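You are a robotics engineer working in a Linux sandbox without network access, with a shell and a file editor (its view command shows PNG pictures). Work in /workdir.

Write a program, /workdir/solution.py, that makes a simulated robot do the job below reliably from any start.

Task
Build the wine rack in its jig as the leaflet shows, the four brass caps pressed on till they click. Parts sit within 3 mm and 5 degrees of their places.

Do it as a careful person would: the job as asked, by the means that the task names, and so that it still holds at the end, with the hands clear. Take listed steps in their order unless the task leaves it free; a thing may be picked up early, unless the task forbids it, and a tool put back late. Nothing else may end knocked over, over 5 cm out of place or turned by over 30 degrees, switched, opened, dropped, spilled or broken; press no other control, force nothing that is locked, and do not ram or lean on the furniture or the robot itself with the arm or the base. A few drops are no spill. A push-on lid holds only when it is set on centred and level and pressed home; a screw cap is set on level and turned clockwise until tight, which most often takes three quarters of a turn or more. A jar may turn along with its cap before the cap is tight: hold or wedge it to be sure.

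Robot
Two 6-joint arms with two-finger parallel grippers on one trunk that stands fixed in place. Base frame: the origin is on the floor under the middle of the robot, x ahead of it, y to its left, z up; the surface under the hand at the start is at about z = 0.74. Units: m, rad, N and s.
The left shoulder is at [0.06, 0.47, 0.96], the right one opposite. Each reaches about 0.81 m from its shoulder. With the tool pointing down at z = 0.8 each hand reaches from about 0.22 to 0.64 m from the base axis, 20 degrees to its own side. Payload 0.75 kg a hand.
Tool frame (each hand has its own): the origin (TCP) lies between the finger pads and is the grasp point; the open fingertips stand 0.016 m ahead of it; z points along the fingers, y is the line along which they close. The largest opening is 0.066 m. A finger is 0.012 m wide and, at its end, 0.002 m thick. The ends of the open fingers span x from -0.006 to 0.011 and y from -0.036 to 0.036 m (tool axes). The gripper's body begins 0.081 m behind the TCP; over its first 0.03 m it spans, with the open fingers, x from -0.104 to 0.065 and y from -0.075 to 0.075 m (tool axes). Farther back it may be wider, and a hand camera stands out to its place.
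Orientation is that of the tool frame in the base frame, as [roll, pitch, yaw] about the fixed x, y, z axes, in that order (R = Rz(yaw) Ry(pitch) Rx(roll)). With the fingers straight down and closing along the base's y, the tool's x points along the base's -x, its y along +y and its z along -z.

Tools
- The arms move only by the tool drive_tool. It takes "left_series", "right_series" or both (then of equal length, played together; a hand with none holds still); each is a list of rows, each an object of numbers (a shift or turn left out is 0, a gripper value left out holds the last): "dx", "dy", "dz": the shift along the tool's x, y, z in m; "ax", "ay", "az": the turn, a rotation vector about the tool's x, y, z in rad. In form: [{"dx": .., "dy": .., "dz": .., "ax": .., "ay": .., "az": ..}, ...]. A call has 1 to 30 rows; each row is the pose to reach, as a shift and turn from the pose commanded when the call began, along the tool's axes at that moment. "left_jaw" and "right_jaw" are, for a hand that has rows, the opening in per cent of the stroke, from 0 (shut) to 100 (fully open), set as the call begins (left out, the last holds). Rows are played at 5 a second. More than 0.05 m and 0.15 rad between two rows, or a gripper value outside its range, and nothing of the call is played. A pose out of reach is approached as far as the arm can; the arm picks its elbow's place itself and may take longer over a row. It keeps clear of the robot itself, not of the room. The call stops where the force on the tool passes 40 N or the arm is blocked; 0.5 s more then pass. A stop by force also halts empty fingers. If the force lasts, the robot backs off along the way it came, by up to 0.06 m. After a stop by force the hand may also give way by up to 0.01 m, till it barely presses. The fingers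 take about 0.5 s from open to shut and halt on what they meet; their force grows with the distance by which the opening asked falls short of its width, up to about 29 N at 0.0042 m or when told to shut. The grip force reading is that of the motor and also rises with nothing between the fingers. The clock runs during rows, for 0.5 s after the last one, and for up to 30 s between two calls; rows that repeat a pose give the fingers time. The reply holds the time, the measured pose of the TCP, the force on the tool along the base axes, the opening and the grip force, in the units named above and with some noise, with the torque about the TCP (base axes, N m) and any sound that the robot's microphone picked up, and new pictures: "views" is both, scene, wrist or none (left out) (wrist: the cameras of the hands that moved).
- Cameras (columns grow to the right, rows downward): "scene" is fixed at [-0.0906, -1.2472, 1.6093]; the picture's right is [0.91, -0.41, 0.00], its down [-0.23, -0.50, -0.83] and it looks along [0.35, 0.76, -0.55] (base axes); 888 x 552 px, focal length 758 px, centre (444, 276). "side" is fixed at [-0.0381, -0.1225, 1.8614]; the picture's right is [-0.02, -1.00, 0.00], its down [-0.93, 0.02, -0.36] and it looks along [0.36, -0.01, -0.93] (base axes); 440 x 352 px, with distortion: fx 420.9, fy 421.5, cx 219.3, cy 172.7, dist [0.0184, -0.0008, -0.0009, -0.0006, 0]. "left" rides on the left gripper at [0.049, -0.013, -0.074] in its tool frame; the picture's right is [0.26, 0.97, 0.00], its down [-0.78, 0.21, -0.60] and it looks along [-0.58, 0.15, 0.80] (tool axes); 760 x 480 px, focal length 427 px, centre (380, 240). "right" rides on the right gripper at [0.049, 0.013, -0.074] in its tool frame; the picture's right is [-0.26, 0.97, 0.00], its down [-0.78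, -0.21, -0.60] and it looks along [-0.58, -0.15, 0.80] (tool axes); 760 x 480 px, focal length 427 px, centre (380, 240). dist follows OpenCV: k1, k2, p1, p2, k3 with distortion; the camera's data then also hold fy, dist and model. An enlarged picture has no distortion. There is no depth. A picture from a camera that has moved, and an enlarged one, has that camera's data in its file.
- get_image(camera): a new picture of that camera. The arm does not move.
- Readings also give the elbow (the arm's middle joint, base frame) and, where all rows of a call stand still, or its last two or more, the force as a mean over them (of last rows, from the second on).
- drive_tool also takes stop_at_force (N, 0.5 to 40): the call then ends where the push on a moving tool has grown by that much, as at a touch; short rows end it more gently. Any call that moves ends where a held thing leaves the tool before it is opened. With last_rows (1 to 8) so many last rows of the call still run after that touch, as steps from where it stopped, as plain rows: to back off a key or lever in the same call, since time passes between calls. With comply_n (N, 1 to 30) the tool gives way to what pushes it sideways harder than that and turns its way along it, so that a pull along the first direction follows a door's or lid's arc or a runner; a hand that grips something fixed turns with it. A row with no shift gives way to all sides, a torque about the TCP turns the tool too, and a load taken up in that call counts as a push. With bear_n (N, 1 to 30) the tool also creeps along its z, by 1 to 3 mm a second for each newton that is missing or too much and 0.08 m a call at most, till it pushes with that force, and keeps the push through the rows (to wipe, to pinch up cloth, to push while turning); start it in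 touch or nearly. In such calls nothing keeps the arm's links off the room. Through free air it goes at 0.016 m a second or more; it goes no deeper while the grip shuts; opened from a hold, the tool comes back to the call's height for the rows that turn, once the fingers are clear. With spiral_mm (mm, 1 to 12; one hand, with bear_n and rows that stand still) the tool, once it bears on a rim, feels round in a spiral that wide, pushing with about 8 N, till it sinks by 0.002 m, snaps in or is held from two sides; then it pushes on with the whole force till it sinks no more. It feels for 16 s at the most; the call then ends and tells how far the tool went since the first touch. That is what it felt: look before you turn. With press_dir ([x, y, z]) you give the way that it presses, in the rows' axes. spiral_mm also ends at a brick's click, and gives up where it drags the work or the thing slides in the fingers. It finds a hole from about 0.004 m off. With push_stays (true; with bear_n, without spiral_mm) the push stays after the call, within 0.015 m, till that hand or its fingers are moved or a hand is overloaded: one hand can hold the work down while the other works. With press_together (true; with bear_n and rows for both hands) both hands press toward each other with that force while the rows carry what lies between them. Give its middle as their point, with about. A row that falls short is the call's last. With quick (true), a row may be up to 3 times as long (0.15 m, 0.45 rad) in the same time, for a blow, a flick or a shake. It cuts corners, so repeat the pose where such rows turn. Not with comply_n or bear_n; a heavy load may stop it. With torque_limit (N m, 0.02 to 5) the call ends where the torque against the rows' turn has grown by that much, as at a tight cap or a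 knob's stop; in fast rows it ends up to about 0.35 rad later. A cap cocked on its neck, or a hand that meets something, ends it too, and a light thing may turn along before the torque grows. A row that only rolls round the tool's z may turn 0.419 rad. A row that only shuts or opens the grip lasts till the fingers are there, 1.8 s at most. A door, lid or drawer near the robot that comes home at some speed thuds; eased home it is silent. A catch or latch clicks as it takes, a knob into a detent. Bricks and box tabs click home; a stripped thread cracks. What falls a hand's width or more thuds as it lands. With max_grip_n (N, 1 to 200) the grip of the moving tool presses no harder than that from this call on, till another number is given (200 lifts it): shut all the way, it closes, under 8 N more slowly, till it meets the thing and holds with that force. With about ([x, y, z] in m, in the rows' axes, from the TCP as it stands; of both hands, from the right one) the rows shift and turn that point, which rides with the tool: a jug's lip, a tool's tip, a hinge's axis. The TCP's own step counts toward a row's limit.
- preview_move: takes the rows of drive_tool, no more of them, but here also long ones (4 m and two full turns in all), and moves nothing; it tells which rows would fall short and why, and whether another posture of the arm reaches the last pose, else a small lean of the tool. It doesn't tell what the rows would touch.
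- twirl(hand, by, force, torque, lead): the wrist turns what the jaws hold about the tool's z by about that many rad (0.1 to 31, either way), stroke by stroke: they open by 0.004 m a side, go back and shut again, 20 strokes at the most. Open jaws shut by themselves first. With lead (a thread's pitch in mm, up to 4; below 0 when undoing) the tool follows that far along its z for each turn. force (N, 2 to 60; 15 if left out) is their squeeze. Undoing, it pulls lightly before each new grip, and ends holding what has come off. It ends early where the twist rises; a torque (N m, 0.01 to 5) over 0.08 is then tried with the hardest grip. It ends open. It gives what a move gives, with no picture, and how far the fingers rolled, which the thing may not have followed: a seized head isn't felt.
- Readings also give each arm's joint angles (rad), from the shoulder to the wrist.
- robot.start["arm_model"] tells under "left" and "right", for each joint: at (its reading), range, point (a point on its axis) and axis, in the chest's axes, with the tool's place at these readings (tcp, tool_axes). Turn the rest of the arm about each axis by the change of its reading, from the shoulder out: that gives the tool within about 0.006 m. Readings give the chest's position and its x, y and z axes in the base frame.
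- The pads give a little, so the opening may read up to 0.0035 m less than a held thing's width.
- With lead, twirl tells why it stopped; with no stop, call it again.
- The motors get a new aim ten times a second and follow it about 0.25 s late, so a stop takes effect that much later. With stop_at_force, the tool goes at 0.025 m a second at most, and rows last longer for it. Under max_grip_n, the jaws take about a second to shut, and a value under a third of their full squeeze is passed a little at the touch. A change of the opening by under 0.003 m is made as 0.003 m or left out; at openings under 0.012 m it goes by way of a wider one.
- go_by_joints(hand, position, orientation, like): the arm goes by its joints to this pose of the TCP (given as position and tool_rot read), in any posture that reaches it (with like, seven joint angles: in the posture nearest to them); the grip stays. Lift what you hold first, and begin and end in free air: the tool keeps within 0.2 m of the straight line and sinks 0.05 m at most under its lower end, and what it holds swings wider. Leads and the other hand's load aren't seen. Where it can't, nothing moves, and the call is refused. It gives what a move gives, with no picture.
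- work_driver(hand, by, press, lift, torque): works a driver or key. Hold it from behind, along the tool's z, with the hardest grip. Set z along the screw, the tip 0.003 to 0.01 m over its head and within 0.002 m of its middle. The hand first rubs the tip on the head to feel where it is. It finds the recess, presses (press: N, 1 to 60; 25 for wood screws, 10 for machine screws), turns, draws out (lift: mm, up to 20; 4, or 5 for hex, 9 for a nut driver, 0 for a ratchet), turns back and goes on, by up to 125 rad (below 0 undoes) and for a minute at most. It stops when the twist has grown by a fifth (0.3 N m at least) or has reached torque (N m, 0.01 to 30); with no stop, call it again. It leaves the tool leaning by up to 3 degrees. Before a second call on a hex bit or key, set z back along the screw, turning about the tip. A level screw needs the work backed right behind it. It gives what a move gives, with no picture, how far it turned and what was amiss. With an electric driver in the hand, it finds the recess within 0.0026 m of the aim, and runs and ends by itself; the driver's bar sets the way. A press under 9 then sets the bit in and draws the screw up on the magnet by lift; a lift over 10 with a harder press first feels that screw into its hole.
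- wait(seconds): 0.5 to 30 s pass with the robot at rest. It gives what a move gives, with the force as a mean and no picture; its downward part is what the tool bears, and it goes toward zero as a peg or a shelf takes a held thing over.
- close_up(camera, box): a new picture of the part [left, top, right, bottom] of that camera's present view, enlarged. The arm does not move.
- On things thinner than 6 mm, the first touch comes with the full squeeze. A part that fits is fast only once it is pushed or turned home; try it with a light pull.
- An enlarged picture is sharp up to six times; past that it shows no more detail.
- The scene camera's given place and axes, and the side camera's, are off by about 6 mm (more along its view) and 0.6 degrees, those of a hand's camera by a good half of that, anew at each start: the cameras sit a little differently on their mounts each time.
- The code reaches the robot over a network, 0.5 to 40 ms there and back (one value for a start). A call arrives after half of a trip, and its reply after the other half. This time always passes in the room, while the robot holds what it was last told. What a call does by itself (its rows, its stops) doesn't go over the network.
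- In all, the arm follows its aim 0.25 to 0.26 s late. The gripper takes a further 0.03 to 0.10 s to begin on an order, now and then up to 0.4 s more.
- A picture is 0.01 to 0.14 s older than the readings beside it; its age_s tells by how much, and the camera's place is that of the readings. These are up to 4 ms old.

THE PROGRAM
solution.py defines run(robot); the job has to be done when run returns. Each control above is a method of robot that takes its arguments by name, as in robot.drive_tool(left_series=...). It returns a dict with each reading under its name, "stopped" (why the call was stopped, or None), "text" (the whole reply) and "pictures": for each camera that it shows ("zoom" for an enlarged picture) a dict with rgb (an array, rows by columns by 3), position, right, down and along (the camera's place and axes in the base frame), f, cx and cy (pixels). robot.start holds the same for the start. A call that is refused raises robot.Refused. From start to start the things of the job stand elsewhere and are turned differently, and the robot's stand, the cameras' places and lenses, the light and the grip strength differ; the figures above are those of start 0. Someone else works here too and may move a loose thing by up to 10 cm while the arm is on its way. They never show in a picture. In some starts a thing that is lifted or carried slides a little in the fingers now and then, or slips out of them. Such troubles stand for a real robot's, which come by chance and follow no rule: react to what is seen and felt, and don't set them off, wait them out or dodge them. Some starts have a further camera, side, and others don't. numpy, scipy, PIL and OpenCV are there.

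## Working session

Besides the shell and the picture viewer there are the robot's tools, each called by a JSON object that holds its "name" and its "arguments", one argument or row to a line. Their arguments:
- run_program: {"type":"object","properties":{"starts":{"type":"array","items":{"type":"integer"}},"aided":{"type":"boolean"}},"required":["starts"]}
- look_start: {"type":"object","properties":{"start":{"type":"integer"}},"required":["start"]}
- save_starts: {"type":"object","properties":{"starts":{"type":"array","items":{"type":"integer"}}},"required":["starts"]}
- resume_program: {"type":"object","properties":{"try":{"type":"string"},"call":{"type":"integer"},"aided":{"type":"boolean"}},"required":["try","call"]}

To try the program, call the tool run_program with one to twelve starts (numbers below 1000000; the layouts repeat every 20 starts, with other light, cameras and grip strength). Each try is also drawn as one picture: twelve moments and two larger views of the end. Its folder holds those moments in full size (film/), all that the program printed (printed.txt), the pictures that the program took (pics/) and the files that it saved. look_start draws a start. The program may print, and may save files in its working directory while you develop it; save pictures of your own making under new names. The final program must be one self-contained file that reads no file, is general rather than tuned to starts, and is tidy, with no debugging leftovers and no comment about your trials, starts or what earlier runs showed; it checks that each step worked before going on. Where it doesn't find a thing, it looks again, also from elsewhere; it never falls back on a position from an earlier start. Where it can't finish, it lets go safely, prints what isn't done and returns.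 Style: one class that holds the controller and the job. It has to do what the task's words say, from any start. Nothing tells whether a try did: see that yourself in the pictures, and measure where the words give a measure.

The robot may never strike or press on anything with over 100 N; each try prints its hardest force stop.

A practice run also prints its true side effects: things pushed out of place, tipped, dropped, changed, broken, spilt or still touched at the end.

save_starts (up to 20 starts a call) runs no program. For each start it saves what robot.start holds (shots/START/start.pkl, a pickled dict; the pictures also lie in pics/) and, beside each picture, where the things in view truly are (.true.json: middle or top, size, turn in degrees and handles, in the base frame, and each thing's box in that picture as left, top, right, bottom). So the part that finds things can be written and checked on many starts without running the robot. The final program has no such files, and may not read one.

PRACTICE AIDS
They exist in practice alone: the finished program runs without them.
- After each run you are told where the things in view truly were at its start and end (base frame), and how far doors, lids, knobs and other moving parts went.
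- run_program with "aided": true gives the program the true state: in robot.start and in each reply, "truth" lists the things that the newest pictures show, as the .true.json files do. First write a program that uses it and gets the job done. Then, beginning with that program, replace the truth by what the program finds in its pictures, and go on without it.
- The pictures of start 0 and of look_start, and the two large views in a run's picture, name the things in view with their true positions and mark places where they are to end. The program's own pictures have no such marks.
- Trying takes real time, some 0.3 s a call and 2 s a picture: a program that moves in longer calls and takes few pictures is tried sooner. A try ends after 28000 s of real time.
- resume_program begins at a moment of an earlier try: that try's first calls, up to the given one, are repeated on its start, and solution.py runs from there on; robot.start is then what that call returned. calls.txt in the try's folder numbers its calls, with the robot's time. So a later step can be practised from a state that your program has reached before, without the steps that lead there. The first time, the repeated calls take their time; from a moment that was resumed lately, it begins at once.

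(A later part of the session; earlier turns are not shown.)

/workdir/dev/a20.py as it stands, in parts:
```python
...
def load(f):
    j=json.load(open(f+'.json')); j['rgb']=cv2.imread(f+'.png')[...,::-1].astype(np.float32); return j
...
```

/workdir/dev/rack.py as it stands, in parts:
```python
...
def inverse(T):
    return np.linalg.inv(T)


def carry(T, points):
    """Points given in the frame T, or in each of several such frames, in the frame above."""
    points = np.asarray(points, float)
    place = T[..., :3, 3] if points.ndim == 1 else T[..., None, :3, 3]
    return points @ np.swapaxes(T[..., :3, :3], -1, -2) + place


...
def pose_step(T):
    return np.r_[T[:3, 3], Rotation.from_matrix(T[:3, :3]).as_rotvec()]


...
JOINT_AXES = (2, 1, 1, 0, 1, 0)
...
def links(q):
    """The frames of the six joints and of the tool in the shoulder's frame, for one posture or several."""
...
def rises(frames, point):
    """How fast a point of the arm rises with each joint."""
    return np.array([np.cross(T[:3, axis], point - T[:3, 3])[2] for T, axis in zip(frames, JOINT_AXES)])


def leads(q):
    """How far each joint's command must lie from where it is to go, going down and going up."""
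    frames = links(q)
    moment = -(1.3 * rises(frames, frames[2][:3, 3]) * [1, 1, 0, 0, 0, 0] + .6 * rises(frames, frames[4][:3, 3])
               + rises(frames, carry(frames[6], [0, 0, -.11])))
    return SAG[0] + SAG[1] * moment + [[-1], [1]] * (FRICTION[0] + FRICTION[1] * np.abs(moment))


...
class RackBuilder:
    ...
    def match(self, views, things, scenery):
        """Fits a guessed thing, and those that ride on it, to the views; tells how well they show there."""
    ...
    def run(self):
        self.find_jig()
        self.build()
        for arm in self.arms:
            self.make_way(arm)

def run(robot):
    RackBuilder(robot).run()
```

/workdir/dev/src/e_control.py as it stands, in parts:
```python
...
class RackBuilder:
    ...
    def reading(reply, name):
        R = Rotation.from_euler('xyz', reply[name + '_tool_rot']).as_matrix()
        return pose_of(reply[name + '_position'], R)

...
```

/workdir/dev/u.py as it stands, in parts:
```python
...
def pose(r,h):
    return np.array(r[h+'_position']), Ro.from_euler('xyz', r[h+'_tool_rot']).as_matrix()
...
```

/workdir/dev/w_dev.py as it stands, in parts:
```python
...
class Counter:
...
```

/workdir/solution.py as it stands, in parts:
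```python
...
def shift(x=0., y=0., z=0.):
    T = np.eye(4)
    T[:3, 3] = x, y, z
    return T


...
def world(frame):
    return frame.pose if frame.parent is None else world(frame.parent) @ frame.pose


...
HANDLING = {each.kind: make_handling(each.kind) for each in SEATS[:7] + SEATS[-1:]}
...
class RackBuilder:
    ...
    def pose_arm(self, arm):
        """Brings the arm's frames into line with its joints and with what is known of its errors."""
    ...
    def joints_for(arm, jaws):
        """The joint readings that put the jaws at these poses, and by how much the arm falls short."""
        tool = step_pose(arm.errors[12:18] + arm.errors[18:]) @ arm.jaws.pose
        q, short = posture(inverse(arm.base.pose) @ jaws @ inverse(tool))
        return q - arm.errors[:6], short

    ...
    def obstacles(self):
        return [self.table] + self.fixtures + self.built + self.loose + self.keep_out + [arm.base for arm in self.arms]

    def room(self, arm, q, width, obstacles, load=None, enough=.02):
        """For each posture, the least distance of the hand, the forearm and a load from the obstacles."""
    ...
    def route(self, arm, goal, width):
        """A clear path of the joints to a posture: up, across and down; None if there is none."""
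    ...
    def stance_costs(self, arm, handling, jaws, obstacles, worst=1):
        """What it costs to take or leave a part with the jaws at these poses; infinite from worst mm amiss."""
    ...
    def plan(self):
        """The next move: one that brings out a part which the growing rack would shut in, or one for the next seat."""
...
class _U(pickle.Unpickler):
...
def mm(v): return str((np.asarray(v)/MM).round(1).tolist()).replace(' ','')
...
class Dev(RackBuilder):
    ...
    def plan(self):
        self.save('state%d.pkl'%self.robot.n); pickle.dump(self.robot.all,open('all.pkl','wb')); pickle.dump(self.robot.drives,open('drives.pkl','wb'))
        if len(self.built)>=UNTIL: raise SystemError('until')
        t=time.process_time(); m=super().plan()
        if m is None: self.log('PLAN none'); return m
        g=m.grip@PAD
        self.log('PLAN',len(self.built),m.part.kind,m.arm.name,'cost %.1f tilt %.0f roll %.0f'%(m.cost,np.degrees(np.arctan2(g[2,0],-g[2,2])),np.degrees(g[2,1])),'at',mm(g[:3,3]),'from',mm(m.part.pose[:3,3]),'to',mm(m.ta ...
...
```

View /workdir/dev/m1.png

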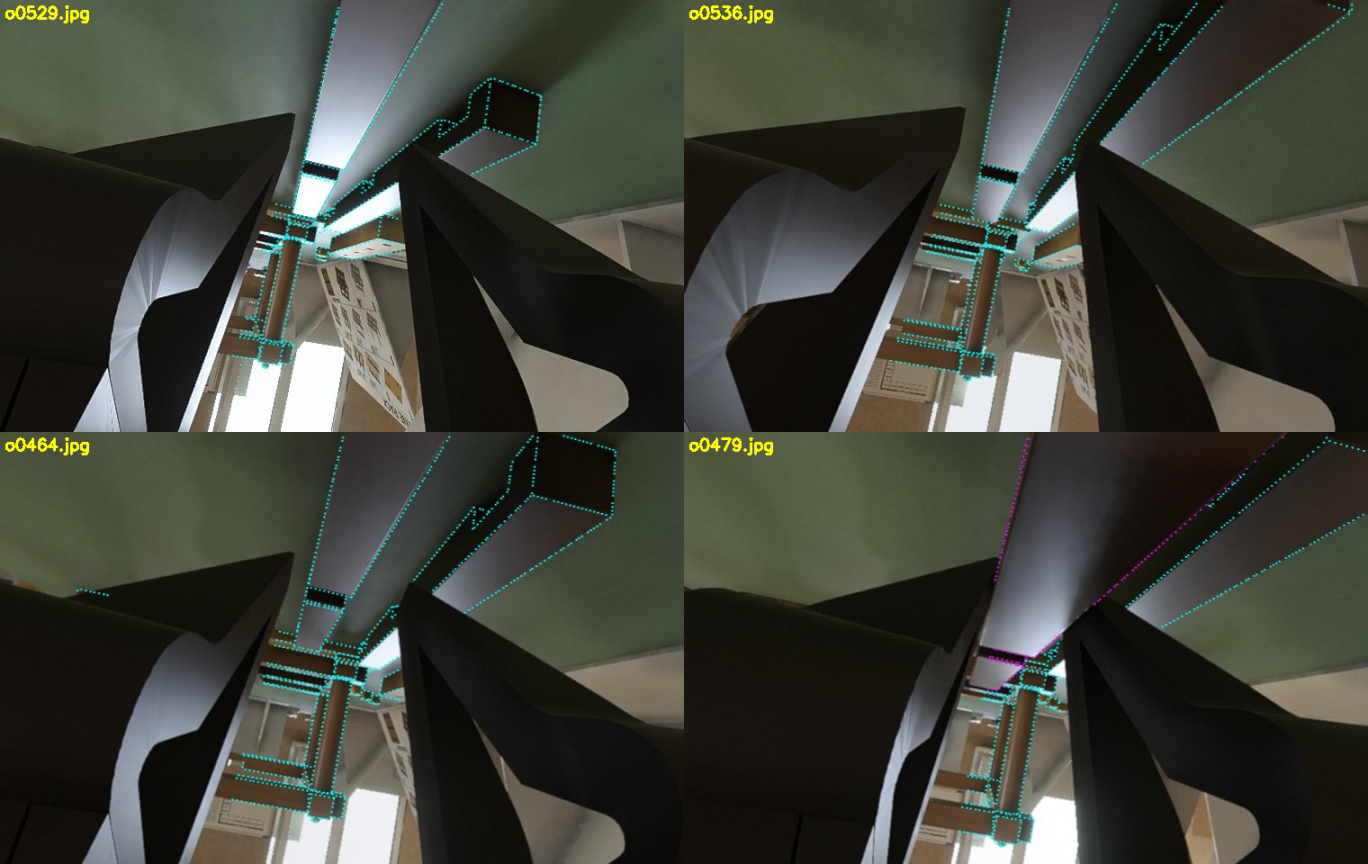

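```bash
cd /workdir/dev; for s in 0 1 3 4 5 11 12 13 14 15 16 17; do echo "== $s"; sed '/PLAN 16/,$d' ../runs/019_start$s/dbg.txt | sed -n '/PLAN/,$p' | grep -E 'False|LOSE|STOP|HEARD|failed' | grep -v 'settle False' | head -n 9 | cut -c1-150; done; grep -h STOP ../runs/019_start1[46]/dbg.txt | cut -c1-150 | head -12
```

```text
== 0
72 167  enter False [[-0.5,-1.8,1.0],[-0.6,-1.8,5.4]]
138 284  enter False [[0.3,-0.1,6.0],[0.2,0.0,1.2]]
170 340  enter False [[-0.2,0.5,8.1],[-0.3,1.8,-0.2]]
207 406  enter False [[0.4,0.1,1.4],[0.3,0.4,7.1]]
213 413  enter False [[-0.2,0.5,6.8],[-0.3,3.9,0.6]]
247 479  enter False [[0.4,-0.2,8.2],[0.1,-0.4,0.6]]
263 515   obs False l 0.0mm 0.00d part [0.0,0.0,-0.0] [0.0, -0.0, 0.0]  [sup 0.46 part 8/100 fill 0.00] 1.5s
263 515  LOSE middle [71.9,271.4,0.4]
263 515  take False width 30.1
== 1
267 550  enter False [[-1.2,-0.5,0.2],[-0.1,-0.8,0.2]]
322 650  take False width 29.4
327 660  take False width 29.4
336 676  take False width 29.4
341 686  take False width 29.4
346 696  take False width 29.4
    raise RuntimeError('a step failed')
RuntimeError: a step failed
== 3
72 169  enter False [[0.1,-0.9,1.6],[-0.2,-0.9,2.7]]
128 275  enter False [[0.2,0.2,2.1],[0.2,0.1,6.4]]
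189 373  enter False [[-0.0,-1.9,-0.1],[-0.1,-0.1,4.7]]
198 384  enter False [[0.1,-0.3,6.6],[-0.0,1.9,0.3]]
312 610  take False width 29.3
383 738  take False width 29.5
492 934  enter False [[0.2,0.4,15.5],[-0.4,-0.6,-0.4]]
538 1019   obs False l 0.0mm 0.00d part [0.0,0.0,0.0] [0.0, -0.0, 0.0]  [sup 0.45 part 48/114 fill 0.07] [sup 0.46 part 49/113 fill 0.07] [sup 0.46 pa
538 1019  LOSE middle [79.0,313.4,-0.6]
== 4
121 261  enter False [[0.2,-0.5,1.5],[0.2,-0.4,4.3]]
128 268  enter False [[0.3,-0.4,4.0],[0.3,-0.4,2.2]]
218 421  enter False [[-0.0,0.3,7.4],[0.4,0.4,0.9]]
488 949   travel failed right [ 0.32  0.04 -0.14 -0.81  0.01  0.77]
488 949   travel failed right [ 0.28  0.05 -0.07 -0.7   0.    1.  ]
488 949   travel failed right [ 0.36  0.06 -0.24 -0.93  0.05  0.55]
488 949   travel failed right [ 0.17  0.06  0.07 -0.41  0.03  2.26]
488 949  watcher False [-52.6,-94.4,128.8] 2.6s
497 963   obs False l 0.0mm 0.00d part [0.0,-0.0,0.0] [-0.0, 0.0, 0.0]  [sup 0.62 part 40/95 fill 0.09] [sup 0.63 part 40/96 fill 0.09] [sup 0.61 part
== 5
== 11
120 260  enter False [[0.2,-0.1,5.0],[0.1,-0.2,2.1]]
159 328  enter False [[0.2,-0.6,5.5],[0.2,-0.3,1.3]]
498 944   obs False l 0.0mm 0.00d part [-0.0,0.0,0.0] [0.0, 0.0, 0.0]  [sup 0.45 part 32/95 fill 0.01] [sup 0.46 part 35/95 fill 0.01] [sup 0.46 part 
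498 944  LOSE middle [87.6,326.1,0.1]
498 944  take False width 30.0
509 984   obs False l 0.0mm 0.00d part [0.0,0.0,-0.0] [-0.0, -0.0, 0.0]  [sup 0.42 part 27/94 fill 0.01] [sup 0.42 part 27/95 fill 0.01] [sup 0.42 par
509 984  LOSE middle [87.4,327.3,1.0]
509 984  take False width 30.0
519 1020   obs False l 0.0mm 0.00d part [0.0,0.0,0.0] [0.0, -0.0, -0.0]  [sup 0.42 part 29/104 fill 0.01] [sup 0.42 part 31/105 fill 0.01] [sup 0.43 p
== 12
453 870  enter False [[-1.2,1.1,4.3],[-1.1,1.2,0.3]]
504 965   obs False l 0.0mm 0.00d part [0.0,0.0,0.0] [0.0, -0.0, 0.0]  [sup 0.50 part 40/97 fill 0.06] [sup 0.50 part 38/97 fill 0.06] [sup 0.50 part 
504 965  LOSE middle [85.6,323.1,0.4]
504 965  take False width 30.0
516 1009   obs False l 0.0mm 0.00d part [0.0,0.0,-0.0] [0.0, 0.0, -0.0]  [sup 0.48 part 39/96 fill 0.06] [sup 0.48 part 39/96 fill 0.06] [sup 0.48 par
516 1009  LOSE middle [85.9,324.5,0.9]
516 1009  take False width 30.0
526 1046   obs False l 0.0mm 0.00d part [0.0,0.0,0.0] [-0.0, -0.0, -0.0]  [sup 0.48 part 36/93 fill 0.07] [sup 0.48 part 37/94 fill 0.07] [sup 0.48 pa
526 1046  LOSE middle [85.8,324.6,1.0]
== 13
354 690   travel failed left [ 0.43  0.16  0.13 -1.18 -0.01 -1.07]
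354 690   travel failed left [ 0.47  0.31 -0.04 -1.23 -0.01 -1.01]
354 690   travel failed left [ 0.21  0.18  0.06 -0.45  0.02 -1.83]
354 690   travel failed left [ 0.2   0.35 -0.13 -0.43  0.03 -1.86]
354 690  watcher False [-10.1,191.1,78.6] 1.7s
453 877   obs False l 0.0mm 0.00d part [0.0,-0.0,0.0] [-0.0, -0.0, -0.0]  [sup 0.50 part 43/101 fill 0.10] [sup 0.50 part 44/102 fill 0.10] [sup 0.50 
453 877  LOSE middle [69.8,302.4,-0.1]
453 877  take False width 30.1
464 917   obs False l 0.0mm 0.00d part [0.0,0.0,0.0] [-0.0, 0.0, 0.0]  [sup 0.51 part 47/102 fill 0.09] [sup 0.51 part 45/102 fill 0.10] [sup 0.51 par
== 14
49 115    STOP drive_tool stopped in row 3 (right hand): the force on the tool passed its limit at 40 N (the readings are from after the stop); the co
54 119  enter False [[-0.4,0.6,3.9],[-1.1,0.7,0.4]]
55 122    STOP drive_tool stopped in row 3 (right hand): the force on the tool passed its limit at 40 N (the readings are from after the stop); the co
61 128    STOP drive_tool stopped in row 3 (right hand): the force on the tool passed its limit at 40 N (the readings are from after the stop); the co
65 131  enter False [[0.5,0.5,3.6],[1.0,0.6,-0.7]]
71 137  enter False [[0.3,-2.3,5.0],[-1.2,-2.3,0.2]]
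77 143  enter False [[-0.3,-1.3,4.6],[-1.1,-1.3,1.1]]
83 152    STOP drive_tool stopped in row 3 (right hand): the force on the tool passed its limit at 40 N (the readings are from after the stop); the co
154 284  take False width 29.8
== 15
222 436    STOP drive_tool stopped in row 5 (right hand): the held thing left the tool; the commanded pose is now the measured one
222 436   travel failed right [-0.44  0.05 -0.08  0.04  0.13 -0.45]
222 436  LOSE key [108.0,-206.3,39.5]
== 16
74 168  enter False [[2.5,-1.4,0.2],[1.8,-1.4,-1.2]]
79 172    STOP drive_tool stopped in row 2 (right hand): the force on the tool passed its limit at 40 N (the readings are from after the stop); the co
81 172  enter False [[0.7,0.6,5.0],[1.2,0.6,1.2]]
83 175    STOP drive_tool stopped in row 3 (right hand): the force on the tool passed its limit at 40 N (the readings are from after the stop); the co
88 180    STOP drive_tool stopped in row 3 (right hand): the force on the tool passed its limit at 40 N (the readings are from after the stop); the co
90 182    STOP drive_tool stopped in row 3 (right hand): the force on the tool passed its limit at 40 N (the readings are from after the stop); the co
102 190  lower False [[-0.9,-0.4,-7.3],[-1.7,-0.4,-9.4]]
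103 192    STOP drive_tool stopped in row 3 (right hand): the force on the tool passed its limit at 40 N (the readings are from after the stop); the c
111 202  enter False [[-0.2,0.0,2.0],[-1.3,0.0,-0.1]]
== 17
119 253  enter False [[-0.1,-0.3,4.9],[-0.0,-0.2,-0.5]]
474 919  enter False [[-0.5,-0.6,5.4],[-0.4,-1.7,-0.1]]
49 115    STOP drive_tool stopped in row 3 (right hand): the force on the tool passed its limit at 40 N (the readings are from after the stop); the co
55 122    STOP drive_tool stopped in row 3 (right hand): the force on the tool passed its limit at 40 N (the readings are from after the stop); the co
61 128    STOP drive_tool stopped in row 3 (right hand): the force on the tool passed its limit at 40 N (the readings are from after the stop); the co
83 152    STOP drive_tool stopped in row 3 (right hand): the force on the tool passed its limit at 40 N (the readings are from after the stop); the co
79 172    STOP drive_tool stopped in row 2 (right hand): the force on the tool passed its limit at 40 N (the readings are from after the stop); the co
83 175    STOP drive_tool stopped in row 3 (right hand): the force on the tool passed its limit at 40 N (the readings are from after the stop); the co
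88 180    STOP drive_tool stopped in row 3 (right hand): the force on the tool passed its limit at 40 N (the readings are from after the stop); the co
90 182    STOP drive_tool stopped in row 3 (right hand): the force on the tool passed its limit at 40 N (the readings are from after the stop); the co
103 192    STOP drive_tool stopped in row 3 (right hand): the force on the tool passed its limit at 40 N (the readings are from after the stop); the c
112 203    STOP drive_tool stopped in row 2 (right hand): the force on the tool passed its limit at 40 N (the readings are from after the stop); the c
194 304    STOP drive_tool stopped in row 2 (right hand): the force on the tool passed its limit at 40 N (the readings are from after the stop); the c
198 307    STOP drive_tool stopped in row 5 (right hand): the force on the tool passed its limit at 40 N (the readings are from after the stop); the c
```

```bash
cd /workdir/dev; sed -n '/^21[0-9] /,/PLAN 6/p' ../runs/019_start15/dbg.txt | grep -v 'obs True\|settle True' | head -12 | cut -c1-170; echo; sed -n '/PLAN 0/,/^66 /p' ../runs/019_start14/dbg.txt | cut -c1-120 | grep -v 'obs True' | head -30; python - <<'E'
import pickle,numpy as np
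np.set_printoptions(suppress=True,linewidth=200)
A=pickle.load(open('../runs/019_start14/all.pkl','rb'))
for a in A:
    if 44<=a[0]<=56 and a[1]=='drive_tool': print(a[0],a[4]['right_contact_force'],a[4]['right_wrist_torque'],a[4]['right_joint angles'])
    if a[0]==49: print(a[4]['stopped'])
E
```

```text
211 407  release True [[-0.3,-0.0,0.3],[-0.3,-0.0,-0.1]]
211 407 PLAN 5 key right cost 0.1 tilt 12 roll 0 at [-20.0,0.0,-0.1] from [125.4,-290.4,-0.2] to [0.0,0.0,9.0] 1.8s
221 434  take True width 19.2
222 436    STOP drive_tool stopped in row 5 (right hand): the held thing left the tool; the commanded pose is now the measured one
222 436   travel failed right [-0.44  0.05 -0.08  0.04  0.13 -0.45]
222 436  LOSE key [108.0,-206.3,39.5]
232 457 survey []
232 457 PLAN 5 key right cost 0.1 tilt 12 roll 0 at [-20.0,0.0,-0.1] from [121.7,-278.0,1.0] to [0.0,0.0,9.0] 2.2s
239 477  take True width 19.2
242 489  watcher True [-201.3,54.0,120.2] 0.4s
247 492   dip [[0.1,0.1,-5.6],[-0.3,0.1,-5.4]]
248 495   dip [[-0.0,-0.4,5.1],[-0.6,-0.4,5.0]]

28 50 PLAN 0 rail right cost 1.5 tilt 36 roll 0 at [-52.0,0.0,1.0] from [-66.7,-320.3,0.7] to [104.0,0.0,9.0] 7.9s
32 88   settle True 1 [[-0.7,1.0,-0.6],[-0.7,1.0,-0.6]]
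35 91   settle True 3 [[0.7,-0.4,-0.6],[0.7,-0.4,-0.6]]
38 94  take True width 18.9
41 105  watcher True [-208.2,5.6,118.4] 0.3s
45 111   settle True 2 [[1.1,1.0,4.2],[0.2,1.0,5.0]]
47 111   dip [[0.7,1.2,-1.4],[0.3,1.2,-0.8]]
48 114   dip [[-1.9,-1.5,1.4],[-1.3,-1.5,-0.1]]
49 115    STOP drive_tool stopped in row 3 (right hand): the force on the tool passed its limit at 40 N (the readings ar
49 115   dip [[0.6,0.7,1.0],[1.1,0.7,1.1]]
51 117   dip [[-0.4,-0.8,2.4],[0.8,-0.8,1.1]]
52 119   dip [[-0.6,0.8,2.9],[-0.9,0.8,2.4]]
54 119  enter False [[-0.4,0.6,3.9],[-1.1,0.7,0.4]]
55 122    STOP drive_tool stopped in row 3 (right hand): the force on the tool passed its limit at 40 N (the readings ar
57 122   dip [[0.2,0.8,-2.6],[0.3,0.8,-7.6]]
59 126   dip [[-1.6,-2.1,1.3],[-0.5,-2.1,-0.2]]
60 127   dip [[-2.0,0.2,1.3],[-2.2,0.2,-0.1]]
61 128    STOP drive_tool stopped in row 3 (right hand): the force on the tool passed its limit at 40 N (the readings ar
61 128   dip [[0.9,0.9,1.2],[1.4,0.9,1.1]]
63 131   dip [[0.5,0.7,2.7],[1.3,0.7,2.3]]
65 131  enter False [[0.5,0.5,3.6],[1.0,0.6,-0.7]]
68 134   dip [[2.1,0.8,-6.1],[3.2,0.9,-11.3]]
69 137   dip [[-0.1,-2.8,3.7],[-0.4,-2.8,2.4]]
71 137  enter False [[0.3,-2.3,5.0],[-1.2,-2.3,0.2]]
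74 140   dip [[0.8,-1.9,-4.8],[-1.0,-1.8,-9.9]]
75 143   dip [[-0.7,-1.6,3.5],[-0.7,-1.6,2.4]]
77 143  enter False [[-0.3,-1.3,4.6],[-1.1,-1.3,1.1]]
80 146   dip [[0.3,0.3,-3.5],[-0.7,0.3,-6.7]]
81 148   dip [[-0.2,-0.6,1.2],[0.9,-0.6,0.1]]
82 150   dip [[-1.4,-0.7,1.7],[-1.3,-0.7,0.9]]
44 [12.7, 6.9, -5.6] [0.05, 0.11, 0.07] [0.518, 1.112, 0.0, 0.824, 0.787, 0.897, 1.772]
45 [16.4, 10.1, -5.6] [-0.17, 0.12, 0.14] [0.518, 1.112, 0.0, 0.822, 0.785, 0.895, 1.78]
48 [8.1, 6.4, -2.8] [-0.04, -0.22, -0.17] [0.518, 1.133, 0.0, 0.791, 0.791, 0.901, 1.777]
49 [-21.6, -11.0, 2.7] [0.1, -0.27, -0.28] [0.518, 1.119, 0.0, 0.815, 0.787, 0.895, 1.777]
stopped in row 3 (right hand): the force on the tool passed its limit at 40 N (the readings are from after the stop); the commanded pose is now the measured one
51 [16.7, 9.2, -3.5] [-0.1, 0.2, 0.23] [0.518, 1.126, 0.0, 0.81, 0.798, 0.892, 1.765]
52 [10.4, 4.7, -2.9] [-0.02, 0.22, 0.13] [0.517, 1.124, 0.0, 0.812, 0.791, 0.892, 1.773]
55 [-18.9, -11.7, 4.7] [-0.05, 0.37, 0.26] [0.517, 1.105, 0.0, 0.827, 0.791, 0.892, 1.772]
```

```bash
cd /workdir/dev; python - <<'E'
from rack import *
import pickle
np.set_printoptions(suppress=True,linewidth=200)
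D=pickle.load(open('../runs/019_start1/drives.pkl','rb'))
for n,name,q0,path,f0,q1,learn,held,aim in D:
    if 327<=n<=346: print(n,name[0],len(path),'want',((path[-1]-q0)*1e3).round().astype(int),'miss',((path[-1]-q1)*1e3).round().astype(int),'own',(f0[:,1:3].T*1e3).round().astype(int).tolist(),'model',(leads(q1)[:,1:3].T*1e3).round().astype(int).tolist(),q1[1:3].round(2))
E
```

```text
327 r 8 want [  49 -228  260  -67   10  102] miss [ 3 -8 -5  5  1 -7] own [[-20, -20], [13, 16]] model [[-49, -3], [-16, 0]] [0.65 1.36]
328 r 4 want [ -18   83 -123   26  -11  -42] miss [  1 -15 -13  13   7 -14] own [[-20, -20], [13, 16]] model [[-51, -3], [-16, 0]] [0.75 1.25]
330 r 3 want [ -22  102 -153   54    8  -75] miss [ -1 -13  -2 -12   1  14] own [[-20, -20], [13, 12]] model [[-52, -4], [-16, 0]] [0.87 1.1 ]
331 r 2 want [  0 -12  -4 -12   2  15] miss [  0 -11  -1   8   6  -6] own [[-20, -20], [12, 12]] model [[-52, -4], [-16, 0]] [0.87 1.1 ]
332 r 4 want [ -22  123 -183   75   27  -94] miss [  4 -24  19 -17  -4  22] own [[-20, -20], [11, 12]] model [[-54, -4], [-16, 0]] [1.01 0.89]
333 r 2 want [  4 -23  18 -17  -4  23] miss [  2 -22   7  10  -4  -9] own [[-20, -20], [16, 12]] model [[-54, -4], [-16, 0]] [1.01 0.91]
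334 r 2 want [  2 -22   7  10  -4  -9] miss [ -1 -11  -8   1   1  -4] own [[-20, -20], [16, 16]] model [[-54, -4], [-16, 0]] [1.   0.92]
335 r 2 want [ -1 -11  -8   1   1  -4] miss [ 0 -9  0  2 -1 -3] own [[-20, -20], [16, 11]] model [[-54, -4], [-16, 0]] [1.   0.91]
336 r 7 want [  45 -252  324 -110  -22  150] miss [  0 -11  -6  10   6  -8] own [[-20, -20], [16, 11]] model [[-51, -3], [-16, 0]] [0.76 1.24]
337 r 3 want [  0 -20  -6  11   4 -11] miss [  3 -20   0  -5   6   8] own [[-20, -20], [16, 11]] model [[-51, -3], [-16, 0]] [0.76 1.24]
339 r 3 want [ -21   98 -142   35    9  -52] miss [ -1 -16   2   3  -2   2] own [[-20, -20], [16, 11]] model [[-52, -4], [-16, 0]] [0.87 1.09]
340 r 2 want [ -1 -16   1   4  -2   2] miss [  0 -12   0   2  -1  -3] own [[-20, -20], [17, 11]] model [[-52, -4], [-16, 0]] [0.87 1.09]
341 r 8 want [  50 -228  260  -67   11  103] miss [  4 -15  -4  18   3 -20] own [[-20, -20], [17, 11]] model [[-49, -3], [-16, 0]] [0.65 1.36]
342 r 4 want [ -23   82 -121   44  -10  -64] miss [  0 -20   0   3  -3  -4] own [[-20, -20], [17, 11]] model [[-51, -3], [-16, 0]] [0.76 1.24]
344 r 3 want [ -23   98 -144   48    1  -68] miss [  4 -18   5  -9   0  15] own [[-20, -20], [17, 11]] model [[-52, -4], [-16, 0]] [0.87 1.09]
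345 r 2 want [  4 -17   4  -9   0  17] miss [  1 -13  -1   7   2  -5] own [[-20, -20], [20, 11]] model [[-52, -4], [-16, 0]] [0.87 1.09]
346 r 8 want [  50 -228  261  -68   11  103] miss [  0  -8 -11   8   7 -15] own [[-20, -20], [20, 10]] model [[-49, -3], [-16, 0]] [0.65 1.37]
```

```bash
cd /workdir/dev; cat > a21.py <<'E'
from rack import *
import pickle,glob,sys
np.set_printoptions(suppress=True,linewidth=200)
def moment(q):
    frames=links(q)
    return -(1.3 * rises(frames, frames[2][:3, 3]) * [1, 1, 0, 0, 0, 0] + .6 * rises(frames, frames[4][:3, 3]) + rises(frames, carry(frames[6], [0, 0, -.11])))
def data(folder):
    out={}
    for n,name,q0,path,f0,q1,learn,held,aim in pickle.load(open(folder+'/drives.pkl','rb')):
        if aim is None or not learn: continue
        q=q0; side=np.full(6,-1); run=np.zeros(6)
        for g in path:
            m=np.abs(g-q)>6e-4; s=np.where(m,g>q,side); run=np.where(s==side,run,0)+np.where(m,np.abs(g-q),0); side=s; q=np.where(m,g,q)
        L=leads(q)+f0; M=moment(q1)
        for j in range(6):
            if side[j]>=0: out.setdefault((name,j),[]).append((n,M[j],2*side[j]-1,(q[j]+L[side[j],j]-q1[j])*1e3,run[j]*1e3,(q[j]-q1[j])*1e3,held,(q1[j]-q0[j])*1e3,q1[4],q1[2],len(path)))
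    return {k:np.array(v,float) for k,v in out.items()}
if __name__=='__main__':
  ALL={f[-2:]:data(f) for f in sorted(glob.glob('../runs/019_*'))}
  pickle.dump(ALL,open('lead019.pkl','wb'))
  for j in (1,2,4):
    print('joint',j)
    for f,D in ALL.items():
      o=''
      for name in('left','right'):
        d=D[name,j]; d=d[(d[:,4]>10)]
        m0=(0,1,.4,0,0,0)[j]
        X=np.c_[np.ones(len(d)),d[:,1]-m0,d[:,2],d[:,2]*(abs(d[:,1])-m0)]; w=np.ones(len(d))
        if j!=1: X=X[:,:3]
        for it in range(10):
            c=np.linalg.lstsq(X*w[:,None],d[:,3]*w,rcond=1e-6)[0]; e=d[:,3]-X@c; w=1/np.sqrt(1+(e/3)**2)
        o+=' | %s mad %.1f now %.1f'%(c.round().astype(int),1.48*np.median(abs(e)),1.48*np.median(abs(d[:,5])))
      print(f,o)
E
python a21.py
```

```text
joint 1
t0  | [-24 -19  20   8] mad 4.9 now 6.0 | [-22 -17  18   9] mad 3.4 now 4.1
t1  | [-19 -20  19   4] mad 3.0 now 5.2 | [-35 -36  31  29] mad 5.7 now 6.9
11  | [-24 -23  21   8] mad 3.1 now 3.8 | [-23 -20  20  10] mad 3.0 now 3.3
12  | [-23 -19  19  12] mad 3.9 now 4.6 | [-23 -17  20  11] mad 4.1 now 4.4
13  | [-24 -22  20  12] mad 2.1 now 2.1 | [-23 -20  19  13] mad 1.9 now 2.6
14  | [-25 -25  20   9] mad 4.4 now 4.9 | [-24 -25  19  11] mad 2.3 now 3.5
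15  | [-25 -24  21   6] mad 2.6 now 3.0 | [-26 -21  22  12] mad 2.1 now 2.9
16  | [-27 -12  17  18] mad 4.4 now 5.1 | [-25 -24  23  12] mad 4.1 now 6.6
17  | [-24 -21  18   8] mad 1.6 now 2.9 | [-23 -18  20  12] mad 2.1 now 2.3
t3  | [-24 -22  22   9] mad 3.9 now 4.7 | [-24 -17  21  11] mad 3.6 now 4.6
t4  | [-24 -21  21  10] mad 2.8 now 4.0 | [-23 -20  20  11] mad 2.3 now 2.4
t5  | [-23 -21  20  11] mad 3.1 now 3.7 | [-25 -24  21  12] mad 3.0 now 3.5
joint 2
t0  | [-4 -1  7] mad 6.1 now 6.6 | [ -8 -25   9] mad 6.4 now 6.3
t1  | [-7  5  9] mad 4.0 now 4.5 | [ 2 33  5] mad 9.5 now 7.8
11  | [ -4 -16   6] mad 5.4 now 4.8 | [ -8 -14   9] mad 3.8 now 5.5
12  | [ -6 -16   8] mad 7.7 now 7.9 | [ -4 -20   5] mad 5.5 now 5.7
13  | [-5 -7  5] mad 2.9 now 2.9 | [ -6 -18   5] mad 3.0 now 2.5
14  | [-8 17  8] mad 6.3 now 6.2 | [ -5 -16   8] mad 4.7 now 6.6
15  | [-5 15  5] mad 4.0 now 3.8 | [ -5 -14   7] mad 3.6 now 3.6
16  | [-15 -56   9] mad 6.9 now 8.0 | [-7 -4 10] mad 6.4 now 9.5
17  | [ -5 -10   7] mad 2.3 now 2.8 | [ -6 -13   8] mad 2.7 now 3.6
t3  | [-5 28  6] mad 5.1 now 7.9 | [ -7 -31  11] mad 6.9 now 8.0
t4  | [ -7 -15   9] mad 3.3 now 4.0 | [ -7 -22   5] mad 3.4 now 4.0
t5  | [-8 -5  7] mad 4.6 now 4.3 | [ -5 -19   7] mad 5.5 now 5.3
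joint 4
t0  | [ -2 -89   1] mad 3.7 now 4.8 | [  0 -26   3] mad 3.4 now 3.9
t1  | [ -1 -21   2] mad 2.6 now 3.3 | [ -3 -11   1] mad 4.1 now 4.3
11  | [ -2 -23   4] mad 4.2 now 3.4 | [  0 -54   3] mad 2.5 now 3.5
12  | [ -1 -46   2] mad 4.9 now 5.6 | [ -1 -40   5] mad 5.0 now 4.1
13  | [  0 -23   3] mad 2.5 now 2.6 | [  0 -36   4] mad 3.1 now 3.5
14  | [ -2 -45   1] mad 4.6 now 5.7 | [  0 -11   4] mad 3.4 now 4.2
15  | [ -4 -26   3] mad 3.0 now 2.7 | [ -1 -46   3] mad 3.4 now 2.9
16  | [ 11 -53   3] mad 7.0 now 5.5 | [ -1 -30   4] mad 4.4 now 5.1
17  | [ -1 -42   3] mad 2.7 now 3.0 | [ -1 -39   3] mad 3.4 now 2.8
t3  | [ -1 -91   3] mad 3.8 now 4.4 | [0 6 4] mad 4.8 now 4.6
t4  | [ -1 -22   4] mad 3.4 now 3.0 | [  2 -17   3] mad 3.2 now 3.5
t5  | [  2 -40   5] mad 2.8 now 3.4 | [ -1 -30   3] mad 3.6 now 3.4
```

```bash
cd /workdir/dev; cat > a22.py <<'E'
from rack import *
import pickle,glob,sys
np.set_printoptions(suppress=True,linewidth=200)
def twist_jac(q):
    fr=links(q); ax=np.array([T[:3,a] for T,a in zip(fr,JOINT_AXES)]); o=np.array([T[:3,3] for T in fr[:6]])
    return np.c_[np.cross(ax,[.4,0,-.1]-o),ax].T
def data(folder,arm):
    out=[]
    A=pickle.load(open(folder+'/all.pkl','rb'))
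    syncs=[a[0] for a in A if a[1]=='go_by_joints' and a[3]['hand']==arm]
    for n,name,q0,path,f0,q1,learn,held,aim in pickle.load(open(folder+'/drives.pkl','rb')):
        if aim is None or not learn or name!=arm: continue
        q=q0; side=np.full(6,-1); run=np.zeros(6)
        for g in path:
            m=np.abs(g-q)>6e-4; s=np.where(m,g>q,side); run=np.where(s==side,run,0)+np.where(m,np.abs(g-q),0); side=s; q=np.where(m,g,q)
        Ji=np.linalg.inv(twist_jac(q1))
        for j in range(6):
            if side[j]>=0 and run[j]>.01 and abs(q1[j]-q0[j])>.004: out.append(np.r_[n,j,2*side[j]-1,(q[j]+f0[side[j],j]-q1[j])*1e3,Ji[j]])
    return np.array(out),syncs
def rfit(X,y):
    w=np.ones(len(y))
    for it in range(10):
        c=np.linalg.lstsq(X*w[:,None],y*w,rcond=1e-6)[0]; e=y-X@c; w=1/np.sqrt(1+(e/3)**2)
    return c,e
mad=lambda e:round(1.48*np.median(abs(e)),1)
if __name__=='__main__':
  for f,arm in (('t1','right'),('16','left'),('t3','right'),('12','left'),('13','left'),('t0','right')):
    d,syncs=data(glob.glob('../runs/019_*'+f)[0],arm); print(f,arm,'syncs',syncs)
    for part in np.array_split(d,4):
        c,e=rfit(part[:,4:],part[:,3]); print('  ',int(part[0,0]),len(part),c.round(1),[float(mad(part[part[:,1]==j,3])) for j in range(6)],'->',[float(mad(e[part[:,1]==j])) for j in range(6)])
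E
python a22.py
```

```text
t1 right syncs [4]
   5 71 [-0.1  0.4 -0.2  1.1 -0.1  1.6] [3.5, 3.3, 7.5, 4.6, 5.0, 2.9] -> [4.0, 3.4, 8.5, 3.4, 4.5, 2.5]
   54 70 [-0.8 -0.7  0.1  2.8  0.9  0. ] [2.9, 7.5, 8.3, 6.3, 3.7, 8.6] -> [2.7, 3.3, 3.9, 5.4, 1.9, 7.5]
   159 70 [-1.  -1.1 -0.4 -0.9  5.4  1.8] [0.7, 3.9, 13.6, 6.1, 5.1, 6.9] -> [0.8, 5.3, 10.0, 2.0, 2.9, 10.1]
   260 70 [ -4.1   4.9   8.8  18.  -11.9   3.7] [18.6, 55.7, 26.2, 6.4, 7.9, 7.9] -> [2.1, 3.3, 4.0, 7.3, 2.5, 9.5]
16 left syncs [1]
   2 117 [ 0.9 -1.3  4.  -1.8 -0.3 -3.6] [4.0, 9.9, 10.0, 4.2, 13.0, 5.6] -> [3.0, 3.4, 7.8, 3.6, 7.6, 5.1]
   342 117 [ 1.3 -1.6  4.5 -4.6  2.2 -2.9] [2.0, 6.0, 18.2, 10.6, 21.7, 20.6] -> [1.8, 3.1, 4.1, 5.3, 3.9, 9.8]
   484 117 [ 0.5 -1.5  3.6 -4.8  2.4 -3.4] [2.0, 7.1, 11.9, 7.0, 18.2, 7.8] -> [1.3, 3.5, 7.6, 2.4, 4.2, 5.7]
   766 116 [ 0.3 -2.1  4.6 -5.6  1.4 -1.2] [2.4, 11.8, 11.9, 7.0, 14.9, 11.7] -> [2.3, 3.4, 7.0, 2.3, 5.2, 4.2]
t3 right syncs [4]
   5 107 [ 0.6 -0.1  0.8  0.3 -0.3  1.3] [3.5, 6.3, 12.7, 2.3, 5.7, 4.9] -> [3.0, 5.1, 12.8, 1.6, 2.3, 2.9]
   142 107 [-1.5 -0.3 -0.6  0.4  2.1 -1.9] [1.8, 3.8, 6.6, 2.7, 5.6, 5.4] -> [2.1, 3.5, 4.3, 2.8, 3.9, 4.8]
   345 106 [-1.4  0.4 -1.   1.   3.3 -0.8] [2.6, 4.2, 6.3, 4.5, 5.3, 5.3] -> [2.5, 4.5, 7.5, 2.6, 3.4, 5.1]
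   578 106 [ 0.1  0.5  0.1 -0.9 -1.1 -0. ] [2.7, 3.1, 6.8, 4.0, 6.4, 3.2] -> [2.8, 3.7, 7.2, 3.2, 5.7, 3.4]
12 left syncs [1]
   2 85 [-0.8 -0.2  0.5 -1.2  0.2  2.1] [0.9, 4.6, 9.5, 4.4, 5.6, 7.7] -> [1.1, 3.7, 7.9, 3.5, 4.1, 6.2]
   171 85 [ 0.5  0.1  1.   0.  -1.1 -2. ] [2.0, 9.4, 4.7, 3.7, 4.8, 4.5] -> [1.2, 6.1, 4.7, 3.4, 4.4, 4.8]
   357 85 [ 0.5  0.7  0.9  2.8 -0.5 -2.2] [3.6, 4.6, 9.5, 5.3, 5.3, 4.3] -> [3.2, 3.0, 4.4, 2.6, 6.0, 3.3]
   508 84 [-0.1  0.7  0.8  1.2  0.2 -0. ] [3.1, 5.5, 5.0, 4.0, 5.2, 3.2] -> [1.4, 4.2, 4.4, 3.3, 5.1, 2.4]
13 left syncs [1]
   2 75 [-0.3  0.1  0.6  0.2 -0.5  0.6] [1.1, 3.8, 3.1, 1.5, 2.8, 3.0] -> [1.2, 2.2, 3.1, 0.9, 2.8, 2.7]
   121 75 [ 0.5  0.4  0.8  0.5 -1.9 -0.7] [1.5, 5.4, 3.0, 5.2, 2.5, 5.2] -> [1.6, 4.0, 3.1, 4.5, 2.7, 5.5]
   281 75 [-0.  -0.3  0.5 -1.4 -1.7  0.7] [1.2, 2.2, 5.1, 3.4, 4.2, 3.9] -> [1.3, 1.5, 4.5, 3.1, 4.7, 3.5]
   396 75 [-0.4 -0.2  0.8 -0.7 -1.3  0.5] [0.8, 4.5, 4.0, 3.0, 2.2, 2.3] -> [0.8, 2.1, 5.2, 1.8, 1.8, 3.1]
t0 right syncs [4]
   5 113 [-0.7  0.2  0.1  1.2  0.9  0.2] [2.2, 3.5, 6.3, 4.0, 4.7, 4.1] -> [2.3, 2.7, 4.3, 2.0, 5.3, 4.1]
   165 113 [-0.5  0.7  0.   1.2 -0.4  1.4] [3.6, 3.0, 6.8, 4.9, 2.7, 6.0] -> [2.3, 1.9, 6.2, 3.6, 3.2, 4.7]
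   385 113 [-0.6  0.5 -0.3  1.1  0.4 -1. ] [3.9, 6.8, 5.3, 4.7, 4.1, 5.5] -> [2.1, 6.7, 6.1, 4.5, 3.8, 2.8]
   594 112 [-0.2  0.3  0.1 -0.9  0.5 -1.2] [3.3, 4.6, 8.0, 2.9, 3.6, 3.4] -> [2.8, 3.6, 6.8, 1.8, 3.4, 2.9]
```

```bash
cd /workdir/dev; cat > a23.py <<'E'
import pickle,glob,collections,re
from a22 import *
C=collections.Counter(); ex={}
for f in sorted(glob.glob('../runs/019_*')):
    for a in pickle.load(open(f+'/all.pkl','rb')):
        if a[1] in('drive_tool','go_by_joints'):
            for l in a[4]['text'].split('\n'):
                if not re.match(r'(left|right)[_ ]|chest|time',l):
                    k=re.sub(r'[-0-9.]+','#',l)[:230]; C[k]+=1; ex.setdefault(k,[]).append((f[-2:],a[0]))
for k,v in C.items(): print(v,k,ex[k][:6])
for f,arm,lo,hi in (('t1','right',225,335),('16','left',0,130)):
  d,s=data(glob.glob('../runs/019_*'+f)[0],arm)
  for n in np.unique(d[:,0]):
    if lo<=n<=hi:
        r=np.full(6,np.nan); x=d[d[:,0]==n]; r[x[:,1].astype(int)]=x[:,3]
        if np.isfinite(r).sum()>4: print(f,int(n),r.round())
E
python a23.py
```

```text
21 heard: snap [('t0', 687), ('t0', 724), ('t0', 747), ('t0', 781), ('14', 581), ('14', 614)]
934 stops so far: #, the hardest at # N [('14', 49), ('14', 50), ('14', 51), ('14', 52), ('14', 55), ('14', 58)]
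12 stopped in row # (right hand): the force on the tool passed its limit at # N (the readings are from after the stop); the commanded pose is now the measured one [('14', 49), ('14', 55), ('14', 61), ('14', 83), ('16', 79), ('16', 83)]
1 stopped in row # (right hand): the held thing left the tool; the commanded pose is now the measured one [('15', 222)]
t1 244 [ 0. -8.  6.  4. -1. -5.]
t1 246 [  1.  -1.   2. -13.  nan  12.]
t1 247 [ -0. -15.  19.  -5.  -5.   9.]
t1 254 [ -3. -11.  17.  nan -11.   8.]
t1 300 [ 18. -17. -12.  -0.  20.  -4.]
t1 318 [ 12. -36.  12.   3.   3.   3.]
t1 320 [  7. -41.  21.  -4.  nan  16.]
t1 325 [ 13. -40.  21.  -6.  nan  22.]
t1 328 [ 12. -35.  nan  14.   8.  -4.]
t1 330 [ 11. -33.  11. -12.  nan  26.]
t1 332 [ 16. -44.  30. -17.  -1.  35.]
16 2 [ 4.  3. -5.  3.  2.  0.]
16 8 [ 2. -3. -5.  1.  3.  0.]
16 10 [-1.  1.  7.  1. -2. -3.]
16 12 [-4. -2. -1.  2.  4. -3.]
16 14 [ -3.   6. -14.   4.   7.  -3.]
16 16 [ 1.  0. -8.  6.  5. -0.]
16 18 [-9.  1. 13.  0. -9. -9.]
16 63 [ 0. -7.  5. -4.  1.  4.]
```

```bash
cd /workdir/dev; python - <<'E'
from a22 import *
for f in ('14','16','t1'):
    A=pickle.load(open(glob.glob('../runs/019_*'+f)[0]+'/all.pkl','rb')); prev=None
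    for a in A:
        if a[1]=='go_by_joints' and prev:
            h=a[3]['hand']; d=pose_step(inverse(RackBuilder.reading(prev,h))@RackBuilder.reading(a[4],h))
            print(f,a[0],'real %.2f sim %.2f'%(a[2],a[4]['time']-prev['time']),(d*1e3).round(1))
        if 'time' in a[4]: prev=a[4]
D=pickle.load(open('../runs/019_start1/drives.pkl','rb'))
for n,name,q0,path,f0,q1,learn,held,aim in D:
    if 254<=n<=305 and name=='right': print(n,len(path),path.min(0).round(2)[2:],path.max(0).round(2)[1:],((aim-q1-leads(q1).mean(0))*1e3).round()[:3]) if path[:,2].min()<.6 or path[:,4].min()<.3 or len(path)>8 else 0
E
```

```text
14 4 real 0.70 sim 0.90 [-0.   0.3  2.3  3.   1.  -0. ]
14 50 real 0.81 sim 0.80 [-0.7 -0.3  0.7 -0.6 -0.  -1.5]
14 58 real 1.79 sim 1.90 [-2.9 -0.9  2.5  4.2 -3.  -0. ]
14 62 real 1.29 sim 0.70 [-0.4  0.2  0.8  2.   1.  -2.3]
14 86 real 3.24 sim 3.10 [-1.4 -0.   1.4 -5.1  1.9 -2.4]
16 4 real 0.72 sim 0.90 [ 0.2  0.   3.1  5.   3.  -0. ]
16 82 real 1.67 sim 2.20 [-0.2  0.1  0.4  0.8 -1.   1.6]
16 86 real 1.04 sim 1.70 [-1.1  0.1  1.1 -0.6  0.1 -3.2]
16 89 real 0.69 sim 0.80 [-0.9 -0.4  0.8  0.5 -2.  -2.5]
16 93 real 1.61 sim 2.20 [-0.1 -0.   0.3  1.1  0.  -1.7]
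16 106 real 1.12 sim 1.70 [-1.9  0.   2.8 -4.   6.  -0.1]
16 115 real 1.10 sim 1.60 [-3.9 -1.1  4.1  3.  -3.   0. ]
16 197 real 1.30 sim 1.90 [-3.2  0.5  1.8 -3.4 -3.  -0.9]
16 201 real 2.60 sim 2.70 [-0.1 -0.1 -0.1  0.9 -0.   1.7]
t1 4 real 0.85 sim 1.00 [-0.3  0.4  1.2  2.   2.  -0. ]
254 16 [ 0.73 -0.99  0.59 -2.14] [ 1.01  1.66 -0.94  1.57 -0.9 ] [ -3. -13.  11.]
300 9 [ 1.5  -1.12  1.3  -0.86] [ 0.69  1.54 -0.97  1.71 -0.56] [ 19. -13. -10.]
```

```bash
cd /workdir/dev; python - <<'E'
from a22 import *
D=pickle.load(open('../runs/019_start1/drives.pkl','rb'))
A={a[0]:a for a in pickle.load(open('../runs/019_start1/all.pkl','rb'))}
for n,name,q0,path,f0,q1,learn,held,aim in D:
    if 254<=n<=302 and name=='right':
        d=links(aim-leads(q1).mean(0))[6][:3,3]-links(q1)[6][:3,3]
        print(n,len(path),(d*1e3).round(1),A[n][4]['right_contact_force'],round(A[n][4]['time']-A[n-1][4].get('time',0),1) if 'time' in A[n-1][4] else '')
E
sed -n '/^25[4-9] /,/^300 /p' ../runs/019_start1/dbg.txt | grep -v 'obs True\|dip' | cut -c1-120
```

```text
254 16 [ 0.5 -1.6  1.6] [-0.5, 0.2, -4.2] 
259 3 [1.1 0.1 1.2] [-1.9, -3.3, -3.9] 
260 1 [-0.9 -1.6  0.8] [4.3, 9.4, -2.4] 1.1
263 4 [-1.1  0.2 -3.6] [-2.3, -7.3, 2.7] 
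264 4 [-0.1 -0.3 -3.5] [1.0, -2.5, 3.3] 1.7
265 4 [-1.  -0.6 -3.5] [-1.7, -2.0, 3.6] 1.8
266 4 [-1.3  0.4 -3.2] [-2.1, -6.1, 0.8] 1.7
267 4 [-1.9 -0.4 -3.3] [-0.3, -1.9, 1.2] 1.8
268 1 [-0.3 -2.1 -2.1] [2.7, 8.5, -1.4] 1.1
271 6 [-2.2 -3.1 -4. ] [0.9, 1.9, 2.9] 
272 4 [-1.1 -0.7 -3.9] [-1.5, 1.7, 2.8] 1.7
273 4 [-0.4 -0.4  2.3] [0.9, 2.0, -2.8] 1.8
276 3 [-0.8 -1.  -0.3] [2.9, 11.2, -2.0] 
280 8 [-7.2  5.8  7.1] [-1.9, -13.6, 2.1] 2.2
300 9 [-8.5  2.   9.8] [0.3, 7.7, 0.9] 3.3
256 536  watcher True [119.6,180.4,191.7] 0.3s
260 540   settle True 2 [[-1.5,-0.1,-0.8],[-1.1,0.2,-0.8]]
267 550  enter False [[-1.2,-0.5,0.2],[-0.1,-0.8,0.2]]
275 559  enter True [[0.9,-0.2,5.8],[1.0,1.0,5.8]]
278 562  lower True [[-0.4,0.5,-1.1],[0.6,1.1,-1.1]]
282 567  release True [[1.0,-0.8,1.1],[0.9,-0.8,1.1]]
282 567 PLAN 7 post left cost 1.1 tilt 60 roll 0 at [0.0,0.0,93.8] from [182.7,124.8,13.7] to [-104.0,104.0,18.0] 2.8s
290 594   settle True 2 [[0.7,0.5,1.0],[0.7,0.5,1.0]]
292 597   settle True 2 [[-0.0,0.1,-0.2],[-0.0,0.1,-0.2]]
295 600  take True width 18.5
300 620  watcher True [-159.5,-61.8,152.7] 0.2s
```

```bash
cd /workdir/dev; cat > t9.py <<'E'
import sys,pickle,time,os
sys.path.insert(0,'..')
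from solution import *
import solution as S
np.set_printoptions(suppress=True,linewidth=200)
def load(f):
    b=RackBuilder.__new__(RackBuilder); st,extra=S._U(open(f,'rb')).load(); vars(b).update(st); return b,extra
def held_case(f):
    b,_=load(f); m=b.plan(); arm,part=m.arm,m.part
    arm.q=b.joints_for(arm,shift(z=.025)@part.pose@m.grip)[0]; arm.width=HANDLING[part.kind].width; b.pose_arm(arm)
    b.loose.remove(part); part.pose=inverse(m.grip); part.parent=arm.grip; arm.grip.pose=shift(); arm.held=part
    h=HANDLING[part.kind]; t=m.target
    st=t.pose@h.turns@m.grip; turned=h.turns[b.stance_costs(arm,h,st,b.obstacles(),8).argmin()]
    goal=b.joints_for(arm,shift(z=t.depth+.025)@t.pose@turned@m.grip)[0]
    return b,arm,goal
CASES=[('15',541),('15',593),('15',687),('5',637),('16',844),('17',549)]
if __name__=='__main__':
  for s,n in CASES:
    b,arm,goal=held_case('../runs/019_start%s/state%d.pkl'%(s,n))
    T=world(arm.jaws); print(s,n,arm.name,mm(T[:3,3]),'z',T[:3,2].round(2),'x',T[:3,0].round(2))
    for name,d in(('up',lambda k:shift(z=k)@T),('back',lambda k:T@shift(z=-k))):
        q=b.joints_for(arm,np.array([d(k) for k in np.arange(0,.2,.025)]))[0]
        print('  ',name,mm(b.room(arm,q,arm.width,b.obstacles(),arm.held)))
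    t=time.process_time(); p=b.route(arm,goal,arm.width); print('  route',None if p is None else len(p),round(time.process_time()-t,2))
E
python t9.py
```

```text
15 541 right [79.3,-177.2,34.4] z [ 0.06  0.19 -0.98] x [0.27 0.94 0.2 ]
   up [0.8,-0.9,15.8,20.0,20.0,20.0,20.0,20.0]
   back [0.8,3.7,19.9,20.0,20.0,20.0,20.0,20.0]
  route None 0.28
15 593 right [175.6,-119.7,31.7] z [ 0.16  0.57 -0.81] x [0.22 0.78 0.59]
   up [0.1,-5.6,9.9,13.8,20.0,20.0,20.0,20.0]
   back [0.1,8.5,20.0,20.0,20.0,20.0,20.0,20.0]
  route None 0.32
15 687 right [177.1,-120.4,30.0] z [ 0.18  0.57 -0.8 ] x [0.22 0.77 0.6 ]
   up [3.0,-5.2,7.9,13.4,20.0,20.0,20.0,20.0]
   back [3.0,9.0,20.0,20.0,20.0,20.0,20.0,20.0]
  route None 0.27
5 637 right [187.0,-88.3,36.2] z [ 0.04  0.74 -0.67] x [-0.03 -0.67 -0.74]
   up [4.8,-4.2,6.3,20.0,20.0,20.0,20.0,20.0]
   back [4.8,14.2,20.0,20.0,20.0,20.0,20.0,20.0]
  route None 0.37
16 844 left [-161.1,41.9,36.6] z [ 0.3   0.5  -0.81] x [-0.42 -0.69 -0.59]
   up [-4.6,-6.9,7.4,14.3,20.0,20.0,20.0,20.0]
   back [-4.6,0.4,14.2,20.0,20.0,20.0,20.0,20.0]
  route None 0.34
17 549 right [185.3,-146.7,32.7] z [ 0.25  0.43 -0.87] x [0.43 0.75 0.5 ]
   up [-2.1,-4.3,14.1,20.0,20.0,20.0,20.0,20.0]
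   back [-2.1,6.5,20.0,20.0,20.0,20.0,20.0,20.0]
  route None 0.34
```

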